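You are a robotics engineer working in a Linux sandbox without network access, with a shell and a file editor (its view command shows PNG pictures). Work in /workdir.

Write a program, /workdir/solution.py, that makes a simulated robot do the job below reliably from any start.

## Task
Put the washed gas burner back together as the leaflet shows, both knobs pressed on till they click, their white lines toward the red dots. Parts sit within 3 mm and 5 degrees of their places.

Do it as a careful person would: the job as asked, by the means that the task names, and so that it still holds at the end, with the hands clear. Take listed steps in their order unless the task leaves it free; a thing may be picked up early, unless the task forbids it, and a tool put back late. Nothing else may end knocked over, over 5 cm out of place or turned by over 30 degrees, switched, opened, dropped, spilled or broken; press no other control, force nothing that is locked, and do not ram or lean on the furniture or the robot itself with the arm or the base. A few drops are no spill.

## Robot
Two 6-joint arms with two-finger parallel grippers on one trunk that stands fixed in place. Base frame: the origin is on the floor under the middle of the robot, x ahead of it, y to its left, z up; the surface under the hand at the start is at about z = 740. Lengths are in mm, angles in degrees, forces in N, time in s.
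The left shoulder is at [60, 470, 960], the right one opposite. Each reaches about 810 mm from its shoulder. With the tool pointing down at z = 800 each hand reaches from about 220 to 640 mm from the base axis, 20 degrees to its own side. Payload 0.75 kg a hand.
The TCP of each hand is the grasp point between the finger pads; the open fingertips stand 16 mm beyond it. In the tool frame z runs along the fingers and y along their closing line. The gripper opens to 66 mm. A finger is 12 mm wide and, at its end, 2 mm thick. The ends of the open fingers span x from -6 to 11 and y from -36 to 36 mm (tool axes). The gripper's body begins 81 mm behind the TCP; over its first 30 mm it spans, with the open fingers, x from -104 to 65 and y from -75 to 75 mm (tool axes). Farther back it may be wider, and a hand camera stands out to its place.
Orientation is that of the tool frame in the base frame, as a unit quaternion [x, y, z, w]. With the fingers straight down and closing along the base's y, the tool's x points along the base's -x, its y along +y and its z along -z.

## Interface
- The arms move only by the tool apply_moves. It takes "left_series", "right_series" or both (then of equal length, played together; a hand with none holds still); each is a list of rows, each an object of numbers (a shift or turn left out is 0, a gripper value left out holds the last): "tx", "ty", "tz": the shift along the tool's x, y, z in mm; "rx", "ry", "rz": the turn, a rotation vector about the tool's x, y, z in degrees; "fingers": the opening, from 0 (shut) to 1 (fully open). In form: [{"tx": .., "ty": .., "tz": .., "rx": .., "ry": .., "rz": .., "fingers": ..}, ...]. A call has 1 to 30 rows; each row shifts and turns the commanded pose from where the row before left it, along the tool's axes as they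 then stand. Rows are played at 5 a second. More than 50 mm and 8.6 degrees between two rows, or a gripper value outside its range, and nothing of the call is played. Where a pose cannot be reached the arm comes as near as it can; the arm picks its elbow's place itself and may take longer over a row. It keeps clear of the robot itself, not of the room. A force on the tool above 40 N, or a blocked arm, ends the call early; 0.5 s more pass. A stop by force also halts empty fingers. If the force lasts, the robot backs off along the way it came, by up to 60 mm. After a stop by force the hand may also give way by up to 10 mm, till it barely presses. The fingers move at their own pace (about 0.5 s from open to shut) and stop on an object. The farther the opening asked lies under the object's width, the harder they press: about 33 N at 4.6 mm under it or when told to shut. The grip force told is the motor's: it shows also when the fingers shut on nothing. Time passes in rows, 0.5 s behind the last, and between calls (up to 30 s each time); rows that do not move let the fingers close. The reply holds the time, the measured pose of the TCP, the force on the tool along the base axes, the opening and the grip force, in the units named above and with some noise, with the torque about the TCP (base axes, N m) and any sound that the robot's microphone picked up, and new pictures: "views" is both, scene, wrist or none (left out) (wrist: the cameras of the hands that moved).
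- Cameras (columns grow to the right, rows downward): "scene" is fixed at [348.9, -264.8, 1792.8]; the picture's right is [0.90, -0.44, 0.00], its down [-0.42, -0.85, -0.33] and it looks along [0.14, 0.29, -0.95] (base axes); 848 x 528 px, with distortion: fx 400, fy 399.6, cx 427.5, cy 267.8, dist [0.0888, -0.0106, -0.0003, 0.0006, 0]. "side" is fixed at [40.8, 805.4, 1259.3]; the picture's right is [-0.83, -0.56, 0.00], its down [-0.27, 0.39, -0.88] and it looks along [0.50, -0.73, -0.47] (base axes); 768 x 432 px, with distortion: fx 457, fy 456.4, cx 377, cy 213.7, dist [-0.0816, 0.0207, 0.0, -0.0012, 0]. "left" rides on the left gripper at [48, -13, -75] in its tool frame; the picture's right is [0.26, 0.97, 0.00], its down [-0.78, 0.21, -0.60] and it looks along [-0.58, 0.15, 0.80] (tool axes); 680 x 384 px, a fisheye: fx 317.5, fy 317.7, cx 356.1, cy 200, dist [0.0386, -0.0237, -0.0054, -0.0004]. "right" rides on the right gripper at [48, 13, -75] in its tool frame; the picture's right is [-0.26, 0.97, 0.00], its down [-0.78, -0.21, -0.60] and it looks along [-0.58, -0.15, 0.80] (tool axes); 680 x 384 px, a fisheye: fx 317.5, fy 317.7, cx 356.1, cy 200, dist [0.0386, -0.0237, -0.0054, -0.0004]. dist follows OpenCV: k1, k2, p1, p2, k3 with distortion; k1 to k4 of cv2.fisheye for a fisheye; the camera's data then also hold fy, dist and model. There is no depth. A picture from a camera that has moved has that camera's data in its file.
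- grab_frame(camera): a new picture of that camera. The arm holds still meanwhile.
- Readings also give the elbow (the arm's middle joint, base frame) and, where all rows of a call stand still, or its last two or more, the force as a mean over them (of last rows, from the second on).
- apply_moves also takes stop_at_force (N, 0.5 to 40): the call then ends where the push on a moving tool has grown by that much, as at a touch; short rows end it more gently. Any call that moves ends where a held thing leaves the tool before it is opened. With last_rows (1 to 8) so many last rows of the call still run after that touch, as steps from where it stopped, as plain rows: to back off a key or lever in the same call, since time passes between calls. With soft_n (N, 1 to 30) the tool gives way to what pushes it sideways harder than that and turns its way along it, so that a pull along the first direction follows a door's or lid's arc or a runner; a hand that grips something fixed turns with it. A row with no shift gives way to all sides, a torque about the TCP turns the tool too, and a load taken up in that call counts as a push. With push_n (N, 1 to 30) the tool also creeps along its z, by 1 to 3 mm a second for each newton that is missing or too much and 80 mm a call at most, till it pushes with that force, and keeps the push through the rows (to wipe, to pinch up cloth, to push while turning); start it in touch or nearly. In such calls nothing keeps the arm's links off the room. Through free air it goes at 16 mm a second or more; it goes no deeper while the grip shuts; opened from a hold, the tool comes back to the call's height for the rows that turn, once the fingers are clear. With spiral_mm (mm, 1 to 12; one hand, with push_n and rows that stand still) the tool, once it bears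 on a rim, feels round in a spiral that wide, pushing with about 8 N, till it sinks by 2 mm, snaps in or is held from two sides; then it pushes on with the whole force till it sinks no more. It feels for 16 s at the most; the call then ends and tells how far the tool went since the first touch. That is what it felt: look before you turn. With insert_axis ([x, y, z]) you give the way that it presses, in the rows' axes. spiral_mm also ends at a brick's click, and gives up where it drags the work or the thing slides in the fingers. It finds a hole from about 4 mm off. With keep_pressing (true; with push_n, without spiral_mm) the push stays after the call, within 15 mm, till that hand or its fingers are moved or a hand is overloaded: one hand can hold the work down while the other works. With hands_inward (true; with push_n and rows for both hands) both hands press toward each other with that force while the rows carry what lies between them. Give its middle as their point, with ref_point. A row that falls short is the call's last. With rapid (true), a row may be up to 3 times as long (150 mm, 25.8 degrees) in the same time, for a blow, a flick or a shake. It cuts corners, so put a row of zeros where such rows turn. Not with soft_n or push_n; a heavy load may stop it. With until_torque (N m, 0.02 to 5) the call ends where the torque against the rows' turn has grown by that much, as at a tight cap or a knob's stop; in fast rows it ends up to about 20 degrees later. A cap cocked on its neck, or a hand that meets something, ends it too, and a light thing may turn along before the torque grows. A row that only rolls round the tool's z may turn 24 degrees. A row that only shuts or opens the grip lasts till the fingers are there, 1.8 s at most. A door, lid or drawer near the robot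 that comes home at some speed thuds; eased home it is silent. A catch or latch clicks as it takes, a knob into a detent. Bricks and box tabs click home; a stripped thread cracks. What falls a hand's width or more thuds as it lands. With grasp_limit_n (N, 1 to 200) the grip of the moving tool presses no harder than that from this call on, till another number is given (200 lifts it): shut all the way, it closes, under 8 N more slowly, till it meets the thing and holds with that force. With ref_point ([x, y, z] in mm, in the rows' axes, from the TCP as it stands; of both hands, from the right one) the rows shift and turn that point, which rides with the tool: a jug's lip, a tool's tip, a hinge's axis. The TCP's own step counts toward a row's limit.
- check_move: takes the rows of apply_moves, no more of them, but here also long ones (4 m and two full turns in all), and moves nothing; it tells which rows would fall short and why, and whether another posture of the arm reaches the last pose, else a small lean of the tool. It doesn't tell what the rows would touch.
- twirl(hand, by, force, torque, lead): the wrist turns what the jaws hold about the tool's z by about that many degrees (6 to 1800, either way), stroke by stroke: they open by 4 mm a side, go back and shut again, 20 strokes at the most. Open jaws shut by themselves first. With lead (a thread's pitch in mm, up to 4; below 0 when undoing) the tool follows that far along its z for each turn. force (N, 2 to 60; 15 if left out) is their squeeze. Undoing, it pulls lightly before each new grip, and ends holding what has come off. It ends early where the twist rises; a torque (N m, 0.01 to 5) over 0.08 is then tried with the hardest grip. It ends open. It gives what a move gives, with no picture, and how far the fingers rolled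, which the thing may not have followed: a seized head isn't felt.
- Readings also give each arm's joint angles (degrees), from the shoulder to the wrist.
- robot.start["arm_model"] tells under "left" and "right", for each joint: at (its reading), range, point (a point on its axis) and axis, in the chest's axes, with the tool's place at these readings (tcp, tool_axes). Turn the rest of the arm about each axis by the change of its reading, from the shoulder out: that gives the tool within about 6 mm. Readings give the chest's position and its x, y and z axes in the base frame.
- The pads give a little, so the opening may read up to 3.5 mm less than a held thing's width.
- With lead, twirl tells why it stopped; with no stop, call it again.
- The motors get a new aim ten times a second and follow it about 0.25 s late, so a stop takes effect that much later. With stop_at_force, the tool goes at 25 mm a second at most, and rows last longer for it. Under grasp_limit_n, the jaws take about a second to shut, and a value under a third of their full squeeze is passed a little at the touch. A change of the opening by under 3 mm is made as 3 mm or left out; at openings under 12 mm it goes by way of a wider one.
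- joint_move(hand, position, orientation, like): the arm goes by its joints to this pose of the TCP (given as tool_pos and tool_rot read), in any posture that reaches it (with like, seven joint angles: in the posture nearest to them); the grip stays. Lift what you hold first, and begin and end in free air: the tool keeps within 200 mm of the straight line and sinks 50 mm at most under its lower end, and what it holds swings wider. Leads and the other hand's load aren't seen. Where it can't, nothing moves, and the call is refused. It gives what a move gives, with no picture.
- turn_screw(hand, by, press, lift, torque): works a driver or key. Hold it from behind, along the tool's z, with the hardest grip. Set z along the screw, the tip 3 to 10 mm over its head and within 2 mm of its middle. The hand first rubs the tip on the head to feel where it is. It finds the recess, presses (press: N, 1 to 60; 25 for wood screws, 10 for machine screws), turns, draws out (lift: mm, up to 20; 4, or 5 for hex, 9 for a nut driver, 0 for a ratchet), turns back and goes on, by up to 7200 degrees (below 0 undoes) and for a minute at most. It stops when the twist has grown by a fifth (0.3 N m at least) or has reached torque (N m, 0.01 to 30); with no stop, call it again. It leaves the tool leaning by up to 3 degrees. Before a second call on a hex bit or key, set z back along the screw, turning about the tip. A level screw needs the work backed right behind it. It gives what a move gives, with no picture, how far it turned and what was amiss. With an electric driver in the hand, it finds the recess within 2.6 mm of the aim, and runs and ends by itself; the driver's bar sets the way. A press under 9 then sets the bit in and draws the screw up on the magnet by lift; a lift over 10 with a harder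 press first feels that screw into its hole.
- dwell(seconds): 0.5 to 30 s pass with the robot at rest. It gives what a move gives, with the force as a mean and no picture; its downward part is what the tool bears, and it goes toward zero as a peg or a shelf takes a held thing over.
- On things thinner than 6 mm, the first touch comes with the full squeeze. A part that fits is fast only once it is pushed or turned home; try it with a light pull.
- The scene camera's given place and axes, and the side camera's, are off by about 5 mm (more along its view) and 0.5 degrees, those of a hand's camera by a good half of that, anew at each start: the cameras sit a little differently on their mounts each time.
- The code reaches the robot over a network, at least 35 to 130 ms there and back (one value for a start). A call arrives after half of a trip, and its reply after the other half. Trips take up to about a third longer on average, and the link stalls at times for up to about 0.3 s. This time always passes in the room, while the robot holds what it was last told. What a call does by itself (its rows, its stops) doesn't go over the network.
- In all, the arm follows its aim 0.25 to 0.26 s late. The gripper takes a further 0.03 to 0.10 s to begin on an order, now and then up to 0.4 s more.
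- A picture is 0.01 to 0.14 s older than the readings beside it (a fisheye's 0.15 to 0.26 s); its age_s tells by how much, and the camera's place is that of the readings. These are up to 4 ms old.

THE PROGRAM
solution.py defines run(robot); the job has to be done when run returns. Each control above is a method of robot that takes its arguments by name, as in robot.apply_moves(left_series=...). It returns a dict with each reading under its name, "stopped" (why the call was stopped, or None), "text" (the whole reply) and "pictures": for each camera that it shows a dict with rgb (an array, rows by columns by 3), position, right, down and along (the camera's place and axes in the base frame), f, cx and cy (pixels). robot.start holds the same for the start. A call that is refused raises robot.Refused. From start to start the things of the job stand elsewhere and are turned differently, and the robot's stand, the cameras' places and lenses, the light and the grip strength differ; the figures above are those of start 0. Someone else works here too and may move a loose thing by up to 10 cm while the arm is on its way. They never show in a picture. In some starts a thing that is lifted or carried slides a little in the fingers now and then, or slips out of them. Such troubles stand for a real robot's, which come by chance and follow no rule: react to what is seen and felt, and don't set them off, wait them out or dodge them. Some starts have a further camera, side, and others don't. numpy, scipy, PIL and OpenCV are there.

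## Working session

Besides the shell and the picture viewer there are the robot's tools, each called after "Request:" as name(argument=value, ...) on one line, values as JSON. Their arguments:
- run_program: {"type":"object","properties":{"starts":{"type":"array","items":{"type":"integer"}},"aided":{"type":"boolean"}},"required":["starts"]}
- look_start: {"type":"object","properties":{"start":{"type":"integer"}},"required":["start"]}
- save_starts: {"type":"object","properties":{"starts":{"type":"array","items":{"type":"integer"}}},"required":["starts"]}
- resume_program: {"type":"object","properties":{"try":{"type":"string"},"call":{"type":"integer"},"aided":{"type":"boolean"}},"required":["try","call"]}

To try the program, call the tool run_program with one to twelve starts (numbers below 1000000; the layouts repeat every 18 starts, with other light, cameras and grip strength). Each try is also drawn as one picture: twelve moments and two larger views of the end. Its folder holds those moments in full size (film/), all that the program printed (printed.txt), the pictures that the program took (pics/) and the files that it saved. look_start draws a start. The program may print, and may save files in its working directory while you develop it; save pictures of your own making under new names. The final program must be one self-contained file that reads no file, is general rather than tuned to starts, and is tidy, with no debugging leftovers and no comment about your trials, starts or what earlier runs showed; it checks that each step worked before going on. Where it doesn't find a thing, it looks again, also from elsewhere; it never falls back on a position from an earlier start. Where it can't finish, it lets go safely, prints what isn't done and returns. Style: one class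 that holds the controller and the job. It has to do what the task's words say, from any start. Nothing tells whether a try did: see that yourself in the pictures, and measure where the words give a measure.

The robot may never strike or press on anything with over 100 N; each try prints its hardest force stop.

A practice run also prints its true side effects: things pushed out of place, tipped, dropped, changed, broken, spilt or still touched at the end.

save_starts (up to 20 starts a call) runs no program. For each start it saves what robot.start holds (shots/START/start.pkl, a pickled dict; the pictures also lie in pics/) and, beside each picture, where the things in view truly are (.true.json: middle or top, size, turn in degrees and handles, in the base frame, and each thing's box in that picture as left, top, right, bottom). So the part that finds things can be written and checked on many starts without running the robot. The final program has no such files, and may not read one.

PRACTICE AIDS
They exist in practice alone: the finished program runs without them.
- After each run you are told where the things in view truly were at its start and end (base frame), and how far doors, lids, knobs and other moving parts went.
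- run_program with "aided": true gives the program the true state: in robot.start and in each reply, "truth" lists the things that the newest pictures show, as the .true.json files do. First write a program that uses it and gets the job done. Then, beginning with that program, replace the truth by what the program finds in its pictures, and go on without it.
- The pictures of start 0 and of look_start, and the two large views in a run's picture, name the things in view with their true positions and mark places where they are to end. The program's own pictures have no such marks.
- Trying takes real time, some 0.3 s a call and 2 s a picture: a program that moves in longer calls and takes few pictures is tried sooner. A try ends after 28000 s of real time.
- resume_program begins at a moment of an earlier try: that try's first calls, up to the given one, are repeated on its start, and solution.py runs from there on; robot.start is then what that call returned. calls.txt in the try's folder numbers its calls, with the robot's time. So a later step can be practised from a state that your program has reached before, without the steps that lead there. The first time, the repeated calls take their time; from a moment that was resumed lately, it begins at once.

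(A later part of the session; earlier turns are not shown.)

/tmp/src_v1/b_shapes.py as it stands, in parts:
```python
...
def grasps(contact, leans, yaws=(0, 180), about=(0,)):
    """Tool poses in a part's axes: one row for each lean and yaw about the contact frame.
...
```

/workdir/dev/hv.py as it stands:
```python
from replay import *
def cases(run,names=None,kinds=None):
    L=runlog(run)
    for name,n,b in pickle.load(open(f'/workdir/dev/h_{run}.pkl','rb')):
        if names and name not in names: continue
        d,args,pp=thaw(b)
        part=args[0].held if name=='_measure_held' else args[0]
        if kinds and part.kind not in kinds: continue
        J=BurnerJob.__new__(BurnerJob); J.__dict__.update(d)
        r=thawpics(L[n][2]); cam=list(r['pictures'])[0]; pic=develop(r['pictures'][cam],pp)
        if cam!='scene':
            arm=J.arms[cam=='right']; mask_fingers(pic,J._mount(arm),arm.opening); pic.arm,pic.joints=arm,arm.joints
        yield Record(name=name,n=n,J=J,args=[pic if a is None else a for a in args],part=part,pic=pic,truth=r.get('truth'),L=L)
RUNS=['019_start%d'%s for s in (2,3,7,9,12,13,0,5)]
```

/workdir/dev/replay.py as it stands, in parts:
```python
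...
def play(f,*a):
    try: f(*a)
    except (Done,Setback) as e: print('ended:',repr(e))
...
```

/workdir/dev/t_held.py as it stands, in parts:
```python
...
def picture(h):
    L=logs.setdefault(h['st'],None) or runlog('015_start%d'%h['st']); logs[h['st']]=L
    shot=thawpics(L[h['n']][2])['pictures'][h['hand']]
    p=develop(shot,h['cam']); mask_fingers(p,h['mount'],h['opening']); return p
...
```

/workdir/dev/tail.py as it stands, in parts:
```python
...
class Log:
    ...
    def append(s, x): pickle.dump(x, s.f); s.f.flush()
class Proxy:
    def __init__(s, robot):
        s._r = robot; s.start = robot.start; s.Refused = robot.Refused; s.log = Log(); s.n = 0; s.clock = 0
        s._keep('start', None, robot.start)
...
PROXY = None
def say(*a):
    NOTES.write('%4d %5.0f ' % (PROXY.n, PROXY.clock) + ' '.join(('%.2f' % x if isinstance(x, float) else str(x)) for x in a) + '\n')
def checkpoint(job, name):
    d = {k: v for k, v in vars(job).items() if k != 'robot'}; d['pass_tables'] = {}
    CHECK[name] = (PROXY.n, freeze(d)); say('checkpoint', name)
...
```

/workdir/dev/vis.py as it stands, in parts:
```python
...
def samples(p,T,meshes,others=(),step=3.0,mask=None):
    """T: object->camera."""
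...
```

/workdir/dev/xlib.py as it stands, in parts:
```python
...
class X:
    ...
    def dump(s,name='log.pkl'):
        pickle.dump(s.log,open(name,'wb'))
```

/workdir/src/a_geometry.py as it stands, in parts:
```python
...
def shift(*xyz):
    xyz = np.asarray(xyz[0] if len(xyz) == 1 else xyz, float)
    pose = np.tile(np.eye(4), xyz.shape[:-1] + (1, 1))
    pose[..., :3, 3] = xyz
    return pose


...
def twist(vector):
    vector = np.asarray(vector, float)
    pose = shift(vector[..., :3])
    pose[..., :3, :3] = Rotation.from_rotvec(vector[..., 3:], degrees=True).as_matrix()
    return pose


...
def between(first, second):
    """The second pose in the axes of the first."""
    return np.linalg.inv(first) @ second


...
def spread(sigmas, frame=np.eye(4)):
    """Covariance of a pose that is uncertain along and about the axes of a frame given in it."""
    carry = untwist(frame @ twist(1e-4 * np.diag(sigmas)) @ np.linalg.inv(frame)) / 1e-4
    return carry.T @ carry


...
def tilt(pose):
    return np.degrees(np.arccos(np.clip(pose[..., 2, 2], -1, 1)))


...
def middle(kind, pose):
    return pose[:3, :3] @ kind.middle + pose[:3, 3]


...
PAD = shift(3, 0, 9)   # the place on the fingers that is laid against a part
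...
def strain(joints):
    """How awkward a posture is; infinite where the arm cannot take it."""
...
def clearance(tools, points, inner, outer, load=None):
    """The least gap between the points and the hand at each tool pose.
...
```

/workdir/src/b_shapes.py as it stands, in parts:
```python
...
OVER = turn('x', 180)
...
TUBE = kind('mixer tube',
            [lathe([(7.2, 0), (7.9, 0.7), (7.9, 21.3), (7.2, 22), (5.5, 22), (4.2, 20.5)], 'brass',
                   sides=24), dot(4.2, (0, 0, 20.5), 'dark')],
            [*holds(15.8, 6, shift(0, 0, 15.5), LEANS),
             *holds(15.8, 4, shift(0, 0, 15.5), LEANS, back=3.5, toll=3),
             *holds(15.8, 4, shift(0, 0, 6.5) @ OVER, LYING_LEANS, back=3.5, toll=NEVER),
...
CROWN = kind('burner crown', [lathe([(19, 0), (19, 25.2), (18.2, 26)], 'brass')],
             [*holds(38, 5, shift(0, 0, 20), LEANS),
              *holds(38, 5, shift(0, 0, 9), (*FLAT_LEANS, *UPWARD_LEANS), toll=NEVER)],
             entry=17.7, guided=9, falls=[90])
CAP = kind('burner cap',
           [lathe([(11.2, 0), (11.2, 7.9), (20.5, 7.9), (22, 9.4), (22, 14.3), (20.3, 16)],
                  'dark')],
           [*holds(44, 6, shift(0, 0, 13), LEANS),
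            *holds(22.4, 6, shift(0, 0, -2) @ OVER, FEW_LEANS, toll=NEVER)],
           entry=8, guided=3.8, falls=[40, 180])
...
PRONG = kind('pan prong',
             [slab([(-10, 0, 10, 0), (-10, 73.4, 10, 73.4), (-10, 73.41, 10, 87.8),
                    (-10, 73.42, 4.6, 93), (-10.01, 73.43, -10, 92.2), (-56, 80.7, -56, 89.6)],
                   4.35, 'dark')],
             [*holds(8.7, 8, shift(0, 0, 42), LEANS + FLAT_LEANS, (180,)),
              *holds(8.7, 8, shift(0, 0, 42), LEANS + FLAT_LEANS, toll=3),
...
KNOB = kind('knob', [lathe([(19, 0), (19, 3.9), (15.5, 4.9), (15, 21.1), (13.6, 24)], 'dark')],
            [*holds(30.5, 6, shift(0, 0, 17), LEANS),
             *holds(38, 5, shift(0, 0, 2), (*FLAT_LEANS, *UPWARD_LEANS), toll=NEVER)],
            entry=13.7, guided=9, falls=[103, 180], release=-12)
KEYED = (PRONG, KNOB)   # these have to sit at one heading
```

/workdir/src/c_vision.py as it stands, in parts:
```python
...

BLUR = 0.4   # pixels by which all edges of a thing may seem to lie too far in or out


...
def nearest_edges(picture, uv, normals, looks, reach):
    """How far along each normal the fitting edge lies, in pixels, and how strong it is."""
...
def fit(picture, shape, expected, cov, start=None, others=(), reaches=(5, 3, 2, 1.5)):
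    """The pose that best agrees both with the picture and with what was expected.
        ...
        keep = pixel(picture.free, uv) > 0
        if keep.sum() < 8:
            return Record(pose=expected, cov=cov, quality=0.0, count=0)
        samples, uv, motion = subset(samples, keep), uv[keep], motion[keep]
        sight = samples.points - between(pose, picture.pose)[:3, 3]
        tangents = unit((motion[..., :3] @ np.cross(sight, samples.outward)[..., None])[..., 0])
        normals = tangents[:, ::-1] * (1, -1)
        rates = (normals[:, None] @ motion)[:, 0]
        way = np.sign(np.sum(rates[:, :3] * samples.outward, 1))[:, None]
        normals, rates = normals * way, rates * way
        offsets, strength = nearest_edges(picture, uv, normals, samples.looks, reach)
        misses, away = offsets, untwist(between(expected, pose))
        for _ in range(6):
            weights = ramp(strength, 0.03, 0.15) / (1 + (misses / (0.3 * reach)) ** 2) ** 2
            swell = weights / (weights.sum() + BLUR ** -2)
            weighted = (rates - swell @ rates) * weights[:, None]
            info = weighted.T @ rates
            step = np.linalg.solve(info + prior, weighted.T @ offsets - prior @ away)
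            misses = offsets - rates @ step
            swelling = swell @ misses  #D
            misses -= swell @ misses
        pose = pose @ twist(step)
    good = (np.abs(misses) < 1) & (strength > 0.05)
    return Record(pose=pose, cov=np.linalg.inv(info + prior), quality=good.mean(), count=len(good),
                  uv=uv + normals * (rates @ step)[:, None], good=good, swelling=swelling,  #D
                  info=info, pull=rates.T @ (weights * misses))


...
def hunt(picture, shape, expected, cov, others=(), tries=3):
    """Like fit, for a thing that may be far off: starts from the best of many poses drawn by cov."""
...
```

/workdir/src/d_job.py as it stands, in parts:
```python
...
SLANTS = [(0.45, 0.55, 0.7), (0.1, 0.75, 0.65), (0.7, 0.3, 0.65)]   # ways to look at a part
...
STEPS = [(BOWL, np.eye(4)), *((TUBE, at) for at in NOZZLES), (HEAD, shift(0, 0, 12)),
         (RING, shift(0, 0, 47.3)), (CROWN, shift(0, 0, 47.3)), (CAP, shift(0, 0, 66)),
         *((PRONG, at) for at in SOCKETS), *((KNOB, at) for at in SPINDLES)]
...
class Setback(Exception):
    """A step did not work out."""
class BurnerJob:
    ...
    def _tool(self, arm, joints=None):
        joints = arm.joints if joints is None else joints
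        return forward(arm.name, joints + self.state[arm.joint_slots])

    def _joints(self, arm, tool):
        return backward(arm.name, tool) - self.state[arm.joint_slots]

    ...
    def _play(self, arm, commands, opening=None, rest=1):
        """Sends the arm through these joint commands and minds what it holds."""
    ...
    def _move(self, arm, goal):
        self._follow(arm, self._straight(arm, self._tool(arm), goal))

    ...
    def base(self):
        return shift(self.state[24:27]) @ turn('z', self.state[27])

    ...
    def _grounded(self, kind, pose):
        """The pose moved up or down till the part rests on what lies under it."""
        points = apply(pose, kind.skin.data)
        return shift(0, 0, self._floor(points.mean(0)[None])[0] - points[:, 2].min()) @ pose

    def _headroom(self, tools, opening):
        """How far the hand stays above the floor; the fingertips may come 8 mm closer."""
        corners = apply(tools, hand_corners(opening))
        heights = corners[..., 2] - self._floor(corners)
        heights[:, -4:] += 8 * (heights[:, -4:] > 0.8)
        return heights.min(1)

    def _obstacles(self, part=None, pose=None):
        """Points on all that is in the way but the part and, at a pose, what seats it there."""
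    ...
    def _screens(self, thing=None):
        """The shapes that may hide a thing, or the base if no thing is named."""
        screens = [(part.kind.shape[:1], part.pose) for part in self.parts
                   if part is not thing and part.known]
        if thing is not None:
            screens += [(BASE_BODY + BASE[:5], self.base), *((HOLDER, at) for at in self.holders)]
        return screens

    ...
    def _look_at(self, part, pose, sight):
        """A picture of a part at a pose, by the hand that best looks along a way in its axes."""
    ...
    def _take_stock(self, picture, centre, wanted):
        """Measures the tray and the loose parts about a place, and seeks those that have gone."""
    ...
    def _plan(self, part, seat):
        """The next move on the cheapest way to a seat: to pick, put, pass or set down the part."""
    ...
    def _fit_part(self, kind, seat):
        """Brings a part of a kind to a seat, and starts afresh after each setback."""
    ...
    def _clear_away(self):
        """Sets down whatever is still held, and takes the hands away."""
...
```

```bash
cd /workdir; python - <<'E'
p='src/c_vision.py'; s=open(p).read()
s=s.replace("""        normals, rates = normals * way, rates * way
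""","""        way = way * np.hypot(1, ROUGHNESS * picture.focal[0] / np.linalg.norm(sight, axis=1))[:, None] ** [1, -1]
        normals, rates = normals * way[:, :1], rates * way[:, 1:]
""")
s=s.replace("BLUR = 0.4 ","ROUGHNESS = 0.0\nBLUR = 0.4 ")
open(p,'w').write(s)
E
cat > dev/t_chain.py <<'E'
from hv import *
import copy
def held(J,arm,picture,anchor,sig):
    part, tool = arm.held, J._tool(arm)
    kind, screens = part.kind, J._screens(part)
    pad, sway = np.linalg.inv(part.grip) @ PAD, 1.5
    pose, cov = tool @ part.grip, spread(sig, pad)
    best = steady = fit(picture, kind.shape, tool@part.anchor if anchor else pose, cov, pose, screens)
    for scale in (1, 2.5):
        c = spread([2 * scale, 0.8, 2 * scale, sway, 6 * scale, sway], pad)
        c += spread([0, 0, 3 * scale, 0, 0, 0], np.linalg.inv(pose))
        slid = hunt(picture, kind.shape, pose, c, screens)
        if slid.quality > best.quality + 0.1 * scale and slid.count > 0.6 * best.count: best = slid
        if best.quality > 0.65: break
    if best.quality > 0.5 and best.count > 20:
        part.grip = between(tool, best.pose)
        if best is not steady: part.anchor=part.grip
    return best is not steady
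S=[1,0.7,1,0.75,1.5,0.75]; S2=[1,0.7,1,0.5,0.6,0.5]
V=[(0,0,S),(0.2,0,S),(0,1,S),(0.2,1,S),(0.4,1,S),(0.2,1,S2),(0.4,1,S2)]
R=[]
for run in sys.argv[1:]:
    run='019_start'+run
    seq=[];seqs=[]
    for c in cases(run,['_measure_held','_measure_placed','_measure'],[PRONG]):
        if c.name=='_measure_held':
            if seq and seq[-1].args[0].name!=c.args[0].name: seq=[]
            seq.append(c)
        else:
            if c.name=='_measure_placed' and seq: seqs.append((seq,c.args[1]))
            seq=[]
    for seq,seat in seqs:
        last=seq[-1]; tool=last.J._tool(last.args[0]); ref=last.J.base@seat
        g0=seq[0].part.grip.copy()
        err=lambda g:between(ref,tool@g)[:2,3]
        row=[np.linalg.norm(err(g0))]*2
        for rough,anchor,sig in V:
            lib.ROUGHNESS=rough; g=a=g0; es=[]; sl=0
            for c in seq[:-1][:5]:
                p=c.part; p.grip,p.anchor=g,a
                sl+=held(c.J,c.args[0],c.pic,anchor,sig); g,a=p.grip,p.anchor; es.append(np.linalg.norm(err(g)))
            row+=[es[min(1,len(es)-1)],es[-1]]
        R.append(row); print(run[9:],last.n,len(seq),np.array(row).round(1),flush=True)
R=np.array(R); print(np.sqrt((R**2).mean(0)))
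E
cd dev; (python t_chain.py 2 3 13 > /tmp/c1.txt 2>&1 &); python t_chain.py 7 9 12; sleep 5; cat /tmp/c1.txt
```

```text
7 370 3 [1.  1.  1.7 1.7 0.5 0.5 1.3 1.3 0.5 0.5 1.  1.  1.4 1.4 0.8 0.8]
7 439 4 [1.1 1.1 0.9 0.4 1.  0.4 0.8 0.5 0.9 0.5 0.8 0.5 1.  0.7 1.  0.5]
7 578 3 [1.6 1.6 0.7 0.7 0.8 0.8 0.7 0.7 0.8 0.8 1.  1.  0.7 0.7 0.7 0.7]
7 679 5 [3.7 3.7 0.1 1.1 2.3 2.  0.1 3.5 2.3 2.2 0.7 1.4 2.3 2.3 2.5 1.1]
9 385 3 [1.2 1.2 0.8 0.8 0.4 0.4 0.2 0.2 0.2 0.2 0.2 0.2 0.5 0.5 0.3 0.3]
9 444 3 [2.1 2.1 0.6 0.6 0.6 0.6 2.  2.  0.5 0.5 0.5 0.5 1.9 1.9 1.  1. ]
9 615 14 [13.5 13.5 10.5  9.  10.9  9.  10.8 12.2 13.2 11.8 12.8 11.5 13.2 13.2 13.1 13. ]
9 752 5 [1.3 1.3 3.2 5.6 4.4 1.5 3.2 5.6 4.4 1.5 2.6 1.2 5.2 1.5 2.6 1.1]
12 529 3 [1.1 1.1 1.9 1.9 1.8 1.8 1.9 1.9 1.8 1.8 1.6 1.6 1.7 1.7 1.6 1.6]
12 585 3 [0.2 0.2 2.  2.  2.1 2.1 1.8 1.8 1.9 1.9 1.7 1.7 2.4 2.4 2.4 2.4]
12 658 3 [5.5 5.5 2.9 2.9 1.6 1.6 2.9 2.9 1.6 1.6 3.8 3.8 1.6 1.6 3.3 3.3]
12 767 3 [1.8 1.8 1.6 1.6 1.5 1.5 1.6 1.6 1.5 1.5 1.4 1.4 1.6 1.6 1.6 1.6]
[4.49 4.49 3.45 3.37 3.63 2.89 3.55 4.24 4.21 3.65 4.03 3.66 4.37 4.11 4.18 4.04]
2 388 3 [2.5 2.5 1.2 1.2 2.1 2.1 1.2 1.2 2.1 2.1 1.8 1.8 1.1 1.1 1.8 1.8]
2 548 14 [3.6 3.6 2.9 0.5 0.2 0.1 2.9 0.5 2.4 0.4 2.6 0.2 3.4 2.  2.9 1.3]
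2 632 3 [2.6 2.6 1.9 1.9 1.8 1.8 2.4 2.4 2.4 2.4 2.4 2.4 2.7 2.7 2.6 2.6]
2 851 9 [5.4 5.4 4.7 3.8 3.9 2.4 4.7 4.9 3.9 2.3 3.6 2.  4.2 3.3 3.6 3.3]
2 915 3 [0.1 0.1 1.5 1.5 1.7 1.7 1.5 1.5 1.7 1.7 0.4 0.4 1.7 1.7 0.4 0.4]
3 690 3 [0.9 0.9 1.  1.  1.  1.  1.1 1.1 1.  1.  1.2 1.2 1.  1.  1.1 1.1]
3 750 3 [0.6 0.6 1.9 1.9 2.  2.  2.1 2.1 2.1 2.1 2.  2.  1.3 1.3 1.8 1.8]
3 879 3 [2.9 2.9 2.2 2.2 1.7 1.7 2.2 2.2 1.7 1.7 1.5 1.5 1.7 1.7 1.5 1.5]
3 984 3 [1.9 1.9 1.4 1.4 1.3 1.3 1.4 1.4 1.3 1.3 1.2 1.2 1.4 1.4 1.4 1.4]
13 369 3 [1.5 1.5 0.7 0.7 1.1 1.1 1.1 1.1 1.7 1.7 1.4 1.4 1.3 1.3 1.3 1.3]
[2.64 2.64 2.23 1.84 1.92 1.65 2.31 2.16 2.17 1.77 2.01 1.57 2.23 1.87 2.03 1.82]
```

```bash
cd /workdir; python - <<'E'
p='src/c_vision.py'; s=open(p).read()
a=s.index("        way = np.sign(np.sum(rates[:, :3]"); b=s.index("        offsets, strength = nearest_edges(")
s=s[:a]+'''        way = np.sign(np.sum(rates[:, :3] * samples.outward, 1))[:, None]
        coarse = np.hypot(1, ROUGHNESS * picture.focal[0] / np.linalg.norm(sight, axis=1))[:, None]
        normals, rates = normals * way * coarse, rates * way / coarse
'''+s[b:]
s=s.replace("ROUGHNESS = 0.0\nBLUR = 0.4   # pixels by which all edges of a thing may seem to lie too far in or out","BLUR = 0.4         # pixels by which all edges of a thing may seem to lie too far in or out\nROUGHNESS = 0.25   # mm by which a shape may differ from its thing; nearby, that is many pixels")
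s=s.replace("uv=uv + normals * (rates @ step)[:, None], good=good, swelling=swelling,  #D","uv=uv + normals * (rates @ step)[:, None], good=good,  #D").replace("            swelling = swell @ misses  #D\n","")
open(p,'w').write(s)
E
cat > dev/harness.py <<'E'
LIMIT = 3300
TRUE = dict(knob='gas knob')
ENDS = open('ends.pks', 'wb')
class Test(BurnerJob):
    P = {'drip bowl': 0.15, 'mixer tube': 1, 'burner head': 0.2, 'flame ring': 0.2, 'burner crown': 0.3, 'burner cap': 0.5, 'pan prong': 0.4, 'knob': 0.5}
    FLIP = True
    def _truth(self, part):
        T = [t for t in (PROXY.truth or []) if t['name'] == TRUE.get(part.kind.name, part.kind.name)]
        m = middle(part.kind, part.pose)
        if T:
            t = min(T, key=lambda t: np.linalg.norm(np.array(t['centre']) - m))
            say('TRUTH', t['centre'], 'tilt', t['tilt'], 'yaw', t['yaw'], 'est', m, float(tilt(part.pose)), part.pose[:3, 2])
    def _measure(self, part, picture):
        q = super()._measure(part, picture)
        if q and part.kind is TUBE:
            pickle.dump((PROXY.n, part.pose, picture.pose, getattr(part, 'flipped', 0), q), ENDS); ENDS.flush()
        return q
    def _locate(self, part):
        fell = part.dropped
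        super()._locate(part)
        if fell or part.touched: self._truth(part)
        if part.kind is TUBE and self.FLIP and self.done == 1:
            if not hasattr(part, 'flipped'):
                part.pose = part.pose @ shift(0, 0, 22) @ OVER; part.flipped = 1; part.tested = True; part.touched = True
            picture = self._look_at(part, part.pose, SLANTS[0])
            if picture: self._measure(part, picture)
    def _pick(self, part, move):
        super()._pick(part, move)
        if getattr(part, 'tested', False): return
        part.tested = True
        if RNG.random() < self.P[part.kind.name]:
            arm = move.arm; tool = self._tool(arm)
            for _ in range(200):
                big = {TUBE.name: 70, CAP.name: 80, KNOB.name: 80, CROWN.name: 60}.get(part.kind.name, 20)
                goal = shift(*RNG.normal(0, 15, 2), RNG.uniform(10, 85)) @ tool @ twist([0, 0, 0, *RNG.uniform(-big, big, 2) * (0.7, 1), 0])
                if strain(self._joints(arm, goal)) < 4 and min(clearance(goal[None], self._obstacles(part), 0, 66)[0], self._headroom(goal[None], 66)[0]) > 15: break
            else: goal = shift(0, 0, 40) @ tool
            self._move(arm, goal)
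            say('TESTDROP', part.kind.name, middle(part.kind, part.pose), float(tilt(part.pose)))
            arm.held, part.dropped, part.known, part.flipped = None, True, False, None
            self._play(arm, [], part.hold.width + 16, rest=3)
            part.pose = self._grounded(part.kind, part.pose)
            raise Setback('test drop')
    def _assemble(self):
        ok = True
        for kind, seat in STEPS[self.done:]:
            try:
                if ok or kind in KEYED: self._fit_part(kind, seat)
            except Setback as e:
                say('FAILED', kind.name, e); print('FAILED', kind.name, e); ok = ok and kind in (TUBE, PRONG, KNOB)
                self._clear_away()
                bad = [p for p in self.parts if p.kind is kind and p.seat is None and p.touched]
                if bad: bad[0].seat = seat
            self.done += 1
            checkpoint(self, self.done - 1)
        if ok: super()._assemble()
RNG = None
def main(robot):
    global RNG
    RNG = np.random.default_rng(int(abs(robot.start['left_tool_pos'][0] * 977 + robot.start['right_tool_pos'][1] * 131)))
    Test(robot).run()
E
sed -i 's/s.log.append((name, kw, r)); s.clock = r.get(.clock., s.clock)/&; s.truth = r.get("truth") if r["pictures"] else getattr(s, "_t", None); s._t = s.truth/; s/s._r = robot; s.start/s._t = None; s._r = robot; s.start/' dev/tail.py; grep -n "_t" dev/tail.py | head; python dev/build.py dev dev/harness.py; dev/x <<'E'
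# smoke test of the new code against an old log (diverges after a while)
J,M=job('019_start7',verbose=True,stop=140)
play(J.run)
E
```

```text
10:        s._t = None; s._r = robot; s.start = robot.start; s.Refused = robot.Refused; s.log = Log(); s.n = 0; s.clock = 0
15:        s.log.append((name, kw, r)); s.clock = r.get('clock', s.clock); s.truth = r.get("truth") if r["pictures"] else getattr(s, "_t", None); s._t = s.truth
33:    d = {k: v for k, v in vars(job).items() if k != 'robot'}; d['pass_tables'] = {}
59:        pickle.dump(CHECK, open('check.pkl', 'wb')); say('cpu', time.process_time())
dev 1855 lines
1    move left 23 miss [-0.97 -0.78  1.02] dq [ 0.64 -0.55  0.32 -0.93 -0.19  0.99] mid [0. 0. 0. 0. 0. 0.]
4    move right 35 miss [-1.2   0.01 -1.8 ] dq [-0.99 -0.08  0.43  1.2  -0.27 -1.29] mid [0. 0. 0. 0. 0. 0.]
8    move right 37 miss [-0.58 -0.27  0.32] dq [ 0.05 -0.07  0.01 -0.07  0.18  0.02] mid [0. 0. 0. 0. 0. 0.]
9 base right 0.88 153 [ 3.33 10.42 -2.2  -0.75  0.24  0.25]
10    move right 12 miss [-0.52  1.41 -0.58] dq [ 0.22 -0.    0.1  -0.2  -0.4   0.03] mid [-0.02  0.03 -0.    0.03 -0.07 -0.01]
11 base right 0.91 186 [-1.79  2.23 -1.04 -0.17 -0.15 -0.05]
13    move right 33 miss [ 1.84 -1.09 -0.34] dq [-0.27 -0.07  0.2   0.35 -0.26 -0.15] mid [-0.11  0.03 -0.04  0.11  0.09 -0.02]
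14 base right 0.98 186 [ 0.06  0.11 -0.66  0.4  -0.02  0.28]
16    move right 48 miss [ 0.51 -0.48  0.28] dq [-0.07  0.14 -0.38  0.14  0.49 -0.15] mid [-0.    0.06 -0.12 -0.03  0.19  0.04]
17 base right 0.96 185 [ 0.2   0.57 -1.08  0.05  0.29  0.15]
18    move right 17 miss [-1.03 -0.05 -0.63] dq [ 0.08 -0.05  0.21 -0.02 -0.01  0.2 ] mid [ 0.03 -0.    0.03 -0.08 -0.    0.1 ]
19 base right 0.95 243 [0.41 0.06 0.22 0.09 0.   0.02]
20    move right 12 miss [ 1.09  0.78 -0.12] dq [-0.06  0.24 -0.39  0.02  0.16 -0.31] mid [-0.01  0.02 -0.05 -0.08 -0.    0.02]
21 base right 0.94 157 [ 0.01  0.02 -0.04  0.03  0.01 -0.02]
22    move right 8 miss [0.14 0.37 0.19] dq [ 0.01  0.13 -0.29  0.    0.14 -0.21] mid [ 0.02 -0.07  0.1  -0.08 -0.06  0.14]
23 base right 1.00 205 [ 0.17  0.01  0.14  0.01 -0.02  0.04]
25    move right 42 miss [0.   0.09 0.43] dq [ 0.22 -0.05 -0.03 -0.29  0.04  0.01] mid [ 0.02 -0.13  0.22 -0.08 -0.12  0.23]
27    move left 28 miss [-0.77 -0.81  0.09] dq [-0.1   0.02 -0.04 -0.11  0.03 -0.11] mid [0. 0. 0. 0. 0. 0.]
28 base left 0.95 171 [-8.4  -5.66  3.13 -1.97  0.4  -0.24]
29    move left 25 miss [-0.47 -0.74  0.18] dq [-0.14 -0.02  0.03  0.12 -0.03 -0.39] mid [ 0.04 -0.01  0.02  0.04 -0.01  0.  ]
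30 base left 0.96 229 [ 2.31 -3.34  0.03 -0.31  0.01 -0.17]
32    move left 55 miss [-0.52  0.6  -0.21] dq [-0.05 -0.09  0.14  0.2   0.04  0.09] mid [ 0.1   0.    0.01 -0.    0.    0.16]
33 base left 0.97 235 [-0.27  0.4  -0.15  0.09 -0.13  0.13]
35    move left 46 miss [-0.32  0.36 -0.81] dq [ 0.1   0.19 -0.06 -0.06  0.22  0.4 ] mid [ 0.11  0.04 -0.05 -0.08 -0.01  0.12]
36 base left 0.84 152 [-0.05 -0.41  0.12  0.05  0.17 -0.08]
38    move left 36 miss [ 0.33 -0.78 -0.3 ] dq [ 0.01  0.11 -0.15 -0.08 -0.08  0.4 ] mid [ 0.08 -0.04 -0.03 -0.06 -0.1  -0.04]
39 base left 0.97 217 [-0.15 -0.38 -0.19 -0.11 -0.05 -0.06]
41    move left 55 miss [0.23 0.59 2.11] dq [ 0.05 -0.33  0.21  0.19 -0.25 -0.04] mid [ 0.07 -0.09  0.03 -0.03 -0.07 -0.2 ]
42 base left 0.97 218 [-0.17 -0.5   0.16 -0.07 -0.01 -0.05]
43    move left 29 miss [ 0.2   0.96 -0.5 ] dq [ 0.07 -0.12  0.3   0.08 -0.26 -0.01] mid [ 0.05  0.04 -0.05 -0.11  0.03 -0.19]
44 base left 0.90 217 [ 0.01 -0.06  0.04 -0.02  0.03  0.08]
44 state [ -0.05   0.28  -0.33   1.44   1.53  -0.96  -2.29   0.97   2.35   0.03   0.07   0.09   0.41   0.29  -0.33   0.06  -0.33   0.15   0.29  -2.19  -4.61  -0.26   0.12   0.09 492.54 113.02 810.25
   6.58]
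45    move left 12 miss [ 0.88 -0.64  0.11] dq [ 0.07  0.17 -0.37 -0.25  0.12 -0.07] mid [ 0.02  0.09 -0.17 -0.11  0.13 -0.18]
46 tray 1.00 156 [ 0.15 -0.64]
46 measure drip bowl 1.00 266 [516.45 380.95 742.91] 2.30 0.05 [ 1.09 -0.27 -1.34]
46 MOVE drip bowl _pick left 8.24 47 28.00 q [-21.41  32.27  72.3   15.3   84.81  56.6 ]
47    move left 25 miss [-1.85 -0.82 -0.28] dq [-0.05 -0.16  0.42 -0.02 -0.03 -0.14] mid [-0.01  0.02 -0.02 -0.    0.09 -0.15]
48 measure drip bowl 1.00 219 [516.92 379.89 743.52] 1.34 0.25 [ 0.47 -1.06  0.61]
49    move left 3 miss [1.63 0.89 0.08] dq [ 0.06  0.16 -0.38  0.04  0.01 -0.09] mid [ 0.01  0.09 -0.19  0.01  0.1  -0.1 ]
50    creep [ 4.05 10.43 18.73] stalled 0.00 push 3.10
51    creep [ 3.72  8.8  17.32] stalled 0.00 push 3.20
52    creep [ 1.7   7.56 14.48] stalled 0.00 push 3.40
53    creep [ 1.83  5.53 11.69] stalled 0.00 push 2.70
54    creep [1.63 4.74 9.46] stalled 0.00 push 2.90
55    creep [0.7  2.97 6.5 ] stalled 0.00 push 2.80
56    creep [0.29 2.5  3.85] stalled 0.00 push 1.90
57    creep [0.29 0.24 2.11] stalled 0.00 push 2.40
58    creep [ 0.08 -0.32  0.04] stalled 0.00 push 3.10
59 closed 2.40 2
60    move left 4 miss [-1.38 -0.58 -3.75] dq [-0.1   0.42  0.01  0.14 -0.04 -0.06] mid [-0.01  0.02 -0.04 -0.01  0.09 -0.1 ]
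61 held 0.73 0.99 224 [-5.19  2.09  1.86 -0.9  -0.85 -3.56] opening 2.40
61 MOVE drip bowl _put left 5.42 47 28.00 q [  8.1   44.64  77.93 -28.89  70.2   35.4 ]
62    move left 19 miss [-0.78 -1.08 -0.68] dq [-0.18  0.34 -0.56  0.3   0.64 -0.39] mid [-0.01 -0.15 -0.04 -0.07  0.11 -0.07]
63 base left 0.94 47 [ 0.26 -0.16  0.13 -0.01  0.    0.02]
63 held 0.95 0.95 210 [-0.11  0.13 -0.2   0.14 -0.09 -0.22] opening 2.40
64    move left 2 miss [-1.21  0.32 -2.36] dq [-0.01  0.06  0.39 -0.11 -0.24  0.24] mid [ 0.06 -0.28  0.19 -0.19 -0.13  0.08]
65    creep [-0.82  0.72 34.74] stalled 1.32 push 0.40
66    creep [ 0.01  0.6  33.02] stalled 1.74 push 0.30
67    creep [ 0.57  0.85 29.55] stalled 0.00 push 1.60
68    creep [ 0.37  0.81 26.  ] stalled 0.00 push 2.10
69    creep [ 0.24  0.44 23.72] stalled 0.00 push 3.30
70    creep [-0.89  1.05 20.27] stalled 0.00 push 2.50
71    creep [-0.97  0.77 16.04] stalled 0.00 push 2.20
72    creep [-1.2   0.76 12.28] stalled 0.00 push 2.60
73    creep [-1.12  0.69  8.44] stalled 0.00 push 0.70
74    creep [-0.86  0.78  5.86] stalled 0.00 push 1.40
75    creep [-0.64  0.6   2.98] stalled 0.00 push 1.10
76    creep [-0.14 -0.07  2.82] stalled 2.74 push 4.10
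77    creep [ 0.33 -0.79  3.09] stalled 5.96 push 7.10
77 inserted 0 [0. 0.] [ 0.24 -0.82  1.09 -0.17  0.14  0.06] False
78 base left 0.97 74 [ 0.07 -0.09  0.11 -0.02  0.01 -0.03]
78 held 0.99 0.99 91 [ 0.04 -0.01 -0.15  0.05 -0.06 -0.02] opening 2.40
78 sits 1.17 [ 0.43 -0.84  0.99] 0.14 0.09
81    move left 4 miss [0.63 0.54 1.39] dq [ 0.1  -0.19  0.08 -0.08 -0.09  0.18] mid [ 0.06 -0.28  0.03 -0.14 -0.04 -0.02]
82 base left 1.00 86 [ 0.26 -0.32  0.16 -0.04 -0.    0.03]
82 placed drip bowl 0.85 0.85 118 [ 0.18 -0.42  0.29  0.18  0.01 -0.05]
82 sits 0.53 [ 0.18 -0.42  0.29] 0.19 0.09
83    move left 18 miss [ 0.03 -1.58  0.61] dq [-0.12 -0.07 -0.02 -0.17  0.05  0.09] mid [ 0.02 -0.21  0.03 -0.11 -0.   -0.09]
84 tray 1.00 158 [ 0.37 -0.39]
84 measure mixer tube 1.00 33 [533.73 492.3  744.18] 0.33 0.02 [ 1.52 -0.1  -0.07]
84 MOVE mixer tube _pick left 2.79 120 10.00 q [-3.99 46.31 61.39 10.01 87.18 35.1 ]
85    move left 16 miss [0.67 1.09 0.24] dq [ 0.13  0.12 -0.3   0.01  0.29  0.23] mid [ 0.07 -0.18  0.04 -0.04 -0.02 -0.09]
86 measure mixer tube 0.80 69 [533.6  492.34 744.19] -0.13 0.03 [-0.13  0.05  0.01]
87    move left 3 miss [-1.68  1.31 -0.33] dq [ 0.16 -0.13  0.3   0.05 -0.02  0.2 ] mid [ 0.02 -0.23  0.16 -0.05 -0.14 -0.09]
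88    creep [-4.99  0.05 19.94] stalled 0.00 push 3.10
89    creep [-3.52 -0.24 17.43] stalled 0.00 push 3.30
90    creep [-2.86 -0.07 14.1 ] stalled 0.00 push 2.70
91    creep [-2.55  0.1  11.85] stalled 0.00 push 2.30
92    creep [-1.05 -0.1   8.58] stalled 0.00 push 2.50
93    creep [-0.51 -0.03  5.38] stalled 0.00 push 2.50
94    creep [-0.61 -0.06  2.09] stalled 0.00 push 3.40
95    creep [-0.36 -0.08  0.51] stalled 0.00 push 3.40
96 closed 14.40 15.80
97    move left 4 miss [ 0.85  0.31 -0.78] dq [ 0.02  0.14 -0.04  0.02 -0.29 -0.09] mid [ 0.02 -0.18  0.16 -0.05 -0.13 -0.09]
98 held 0.91 0.91 56 [ 1.16 -0.22  0.53 -0.02 -0.24  0.01] opening 14.40
98 MOVE mixer tube _put left 2.85 120 10.00 q [ 2.89 30.83 97.42 -2.2  39.9   3.4 ]
99    move left 26 miss [-0.19  0.29  0.13] dq [ 0.    0.01 -0.06  0.01  0.17  0.05] mid [ 0.02 -0.23  0.18 -0.05 -0.02 -0.09]
100 base left 0.94 88 [-0.53 -0.15 -0.29 -0.03  0.08  0.04]
100 held 0.82 0.82 38 [ 0.04  0.08 -0.01 -0.04 -0.12  0.01] opening 14.40
101    move left 2 miss [0.49 0.22 0.64] dq [ 0.02  0.08 -0.28  0.07  0.27  0.09] mid [ 0.02 -0.24  0.2  -0.05 -0.08 -0.11]
102    creep [-0.06 -0.04 25.25] stalled 0.00 push -0.20
103    creep [ 0.   -0.31 24.77] stalled 2.27 push 2.60
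104    creep [-0.85  0.41 21.18] stalled 0.00 push 2.80
105    creep [-0.38 -0.07 18.13] stalled 0.00 push 2.90
106    creep [-0.08 -0.1  16.4 ] stalled 0.40 push 1.90
107    creep [-0.32 -0.28 12.93] stalled 0.00 push 3.40
108    creep [-0.17 -0.25  9.08] stalled 0.00 push 2.00
109    creep [-0.11 -0.33  6.64] stalled 0.00 push 3.40
110    creep [ 0.06 -0.15  3.63] stalled 0.00 push 3.30
111    creep [-0.05 -0.43  2.93] stalled 1.95 push 8.40
112    creep [ 0.18 -0.46  2.72] stalled 4.57 push 13.50
112 inserted 0 [0. 0.] [ 0.35 -0.35  0.72 -0.1   0.12 -0.31] False
113 base left 0.95 112 [ 0.1  -0.2  -0.2  -0.04  0.01  0.04]
113 held 0.98 0.98 41 [-0.18  0.22 -0.02 -0.01 -0.04  0.  ] opening 14.00
113 sits 0.52 [-0.08 -0.33  0.49] 0.20 -0.28
116    move left 4 miss [1.77 0.29 0.52] dq [ 0.16 -0.07  0.07 -0.05 -0.4  -0.03] mid [ 0.02 -0.24  0.31 -0.05 -0.19 -0.11]
117 base left 0.98 91 [-0.08 -0.05  0.03 -0.    0.01  0.02]
117 placed mixer tube 0.93 0.93 59 [ 0.14 -0.1   0.14  0.13  0.22 -0.01]
117 sits 0.17 [ 0.14 -0.1   0.14] 0.26 -0.29
118    move left 25 miss [-1.46  1.59  0.42] dq [ 0.22 -0.18  0.26  0.03  0.05 -0.13] mid [ 0.02 -0.21  0.28 -0.05 -0.03 -0.11]
119 tray 1.00 162 [0.19 0.39]
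119 measure mixer tube 1.00 32 [462.21 496.85 744.12] 0.35 0.02 [ 2.06 -0.8  -0.13]
119 measure knob 0.98 42 [409.2  481.85 744.15] 3.74 0.00 [ 2.89 -0.25 -0.1 ]
119 MOVE mixer tube _pick left 2.75 121 10.00 q [  7.23  35.48  81.81  -5.89  80.92 -11.  ]
120    move left 11 miss [-0.35 -1.66 -0.16] dq [-0.21  0.06 -0.11 -0.14  0.3   0.26] mid [-0.07 -0.14  0.18 -0.07 -0.05 -0.05]
121 measure mixer tube 0.94 69 [461.94 496.42 744.09] 0.48 0.04 [-0.27 -0.43 -0.03]
122    move left 3 miss [-0.   -0.48  0.45] dq [-0.06  0.02 -0.22 -0.09  0.45 -0.08] mid [ 0.01 -0.16  0.22 -0.01 -0.17 -0.16]
123    creep [ 0.5  -0.89 22.78] stalled 0.00 push 3.60
124    creep [ 0.65 -0.84 20.06] stalled 0.00 push 3.30
125    creep [-0.01 -0.96 17.01] stalled 0.00 push 3.60
126    creep [-1.26  0.28 14.45] stalled 0.00 push 3.50
127    creep [-1.32  0.42 10.68] stalled 0.00 push 3.40
128    creep [-1.75  0.49  7.51] stalled 0.00 push 2.90
129    creep [-2.1   0.27  4.41] stalled 0.00 push 2.50
130    creep [-2.61  0.16  0.32] stalled 0.00 push 2.70
131 closed 14.00 15.80
132    move left 4 miss [-0.45  1.12 -1.2 ] dq [ 0.06  0.08  0.22  0.43 -0.4  -0.52] mid [ 0.01 -0.17  0.3  -0.01 -0.35 -0.13]
133 held 0.87 0.87 52 [ 0.26  0.08  0.37 -0.08 -0.31  0.  ] opening 14.00
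133 MOVE mixer tube _put left 2.72 121 10.00 q [  2.94  20.41 117.     2.71  30.8  -15.5 ]
134    move left 25 miss [-1.55  0.27 -0.65] dq [-0.07 -0.38  0.82 -0.03 -0.64  0.  ] mid [ 0.01 -0.21  0.3  -0.01 -0.19  0.08]
135 base left 0.98 114 [-0.13 -0.1   0.09 -0.04  0.05  0.02]
135 held 0.82 0.82 33 [-0.08 -0.12  0.13 -0.07  0.15 -0.  ] opening 14.00
136    move left 2 miss [0.5  0.45 0.53] dq [ 0.14  0.   -0.11 -0.21  0.13  0.31] mid [ 0.04 -0.06  0.06  0.    0.05  0.08]
137    creep [ 1.43 -0.2  28.24] stalled 0.62 push 2.70
138    creep [ 0.2   0.98 24.3 ] stalled 0.00 push 2.70
139    creep [ 0.52  0.64 21.93] stalled 0.00 push 3.40
140    creep [ 0.31  0.83 19.53] stalled 0.00 push 3.10
ended: Done('end of log')
```

```bash
cd /workdir; grep -n "slipped out" runs/019_start13/notes.txt; dev/x <<'E'
from hv import *
import lib
lib.say=lambda *a: print(*[('%.2f'%x if isinstance(x,float) else x) for x in a]) if a[0]!='measure' else None
done=set()
for run,K,n0 in (('019_start13',PRONG,385),('019_start0',TUBE,103),('019_start3',CROWN,561)):
  for c in cases(run,['_measure'],[K]):
    if c.n>n0 and c.part.dropped and (run) not in done:
        done.add(run); J=c.J; J.pass_tables={}
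        for i,a in enumerate(J.arms): a.index=i
        for p in J.parts: p.line_seen=False; p.spurned=np.zeros((2,p.kind.grasps.size//16))
        c.part.known=False; t=time.time()
        J._take_stock(c.pic,middle(K,c.part.pose)[:2],c.part); print(run,c.n,time.time()-t,[(t['centre'],t['tilt']) for t in c.truth if t['name']==K.name])
        t=time.time(); m=J._plan(c.part,[s for k,s in STEPS if k is K][-1]); print(m.cost,m.grasp,time.time()-t)
E
```

```text
465: 415   612 SETBACK the pan prong slipped out of the hand
tray 1.00 200 [0.01 0.01]
sought pan prong True 0.88 [ 522.03 -392.83  795.89] [0.07 0.11 0.99]
019_start13 418 4.9828362464904785 [([533.0, -86.0, 856.0], 3), ([586.0, -335.0, 749.0], 90), ([527.0, -393.0, 790.0], 5), ([585.0, -393.0, 790.0], 2)]
9.8811166692503 110 7.611454010009766
tray 1.00 183 [0.   0.02]
sought mixer tube True 0.91 [432.25 347.23 754.83] [0. 0. 1.]
sought burner head True 0.94 [478.74 305.38 769.46] [ 0. -0.  1.]
019_start0 105 17.75136113166809 [([428.0, 351.0, 755.0], 180), ([580.0, 477.0, 755.0], 0)]
5.747741410005712 57 0.18860960006713867
tray 0.99 135 [-0.03  0.  ]
sought burner crown True 0.97 [ 370.51 -378.23  756.77] [-0.  0.  1.]
019_start3 563 3.636902093887329 [([362.0, -384.0, 757.0], 0)]
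3.9214504497832032 174 0.12647247314453125
```

```bash
cd /workdir; ls; ls src dev; wc -l src/*
```

```text
dev
pics
runs
shots
solution.py
src
src_v5
src_v6
src_v7
start0
v
dev:
_x.py
base.pkl
base2.pkl
basepar.pkl
build.py
cmd17_0.pkl
cmd17_5.pkl
common.py
errmodel.py
errmodel2.py
fitbase.py
fitparts.py
fric.py
h_019_start0.pkl
h_019_start12.pkl
h_019_start13.pkl
h_019_start2.pkl
h_019_start3.pkl
h_019_start5.pkl
h_019_start7.pkl
h_019_start9.pkl
harness.py
harvest.pkl
harvest.py
harvest19.py
hv.py
lib.py
lib_v5.py
lib_v6.py
lib_v7.py
moved.py
n
replay.py
resume.py
slides.py
stiff.py
t1.py
t2.py
t_cal.py
t_chain.py
t_fall.py
t_fr.py
t_fr2.py
t_h.py
t_held.py
t_ik.py
t_ik2.py
t_ik3.py
t_l.py
t_lag.py
t_lag2.py
t_lag3.py
t_plan.py
t_scan.py
tail.py
trace.py
vis.py
x
x1.py
x2.py
x3.py
x4.py
xlib.py

src:
a_geometry.py
b_shapes.py
c_vision.py
d_job.py
e_run.py
  197 src/a_geometry.py
  216 src/b_shapes.py
  320 src/c_vision.py
  990 src/d_job.py
    2 src/e_run.py
 1725 total
```

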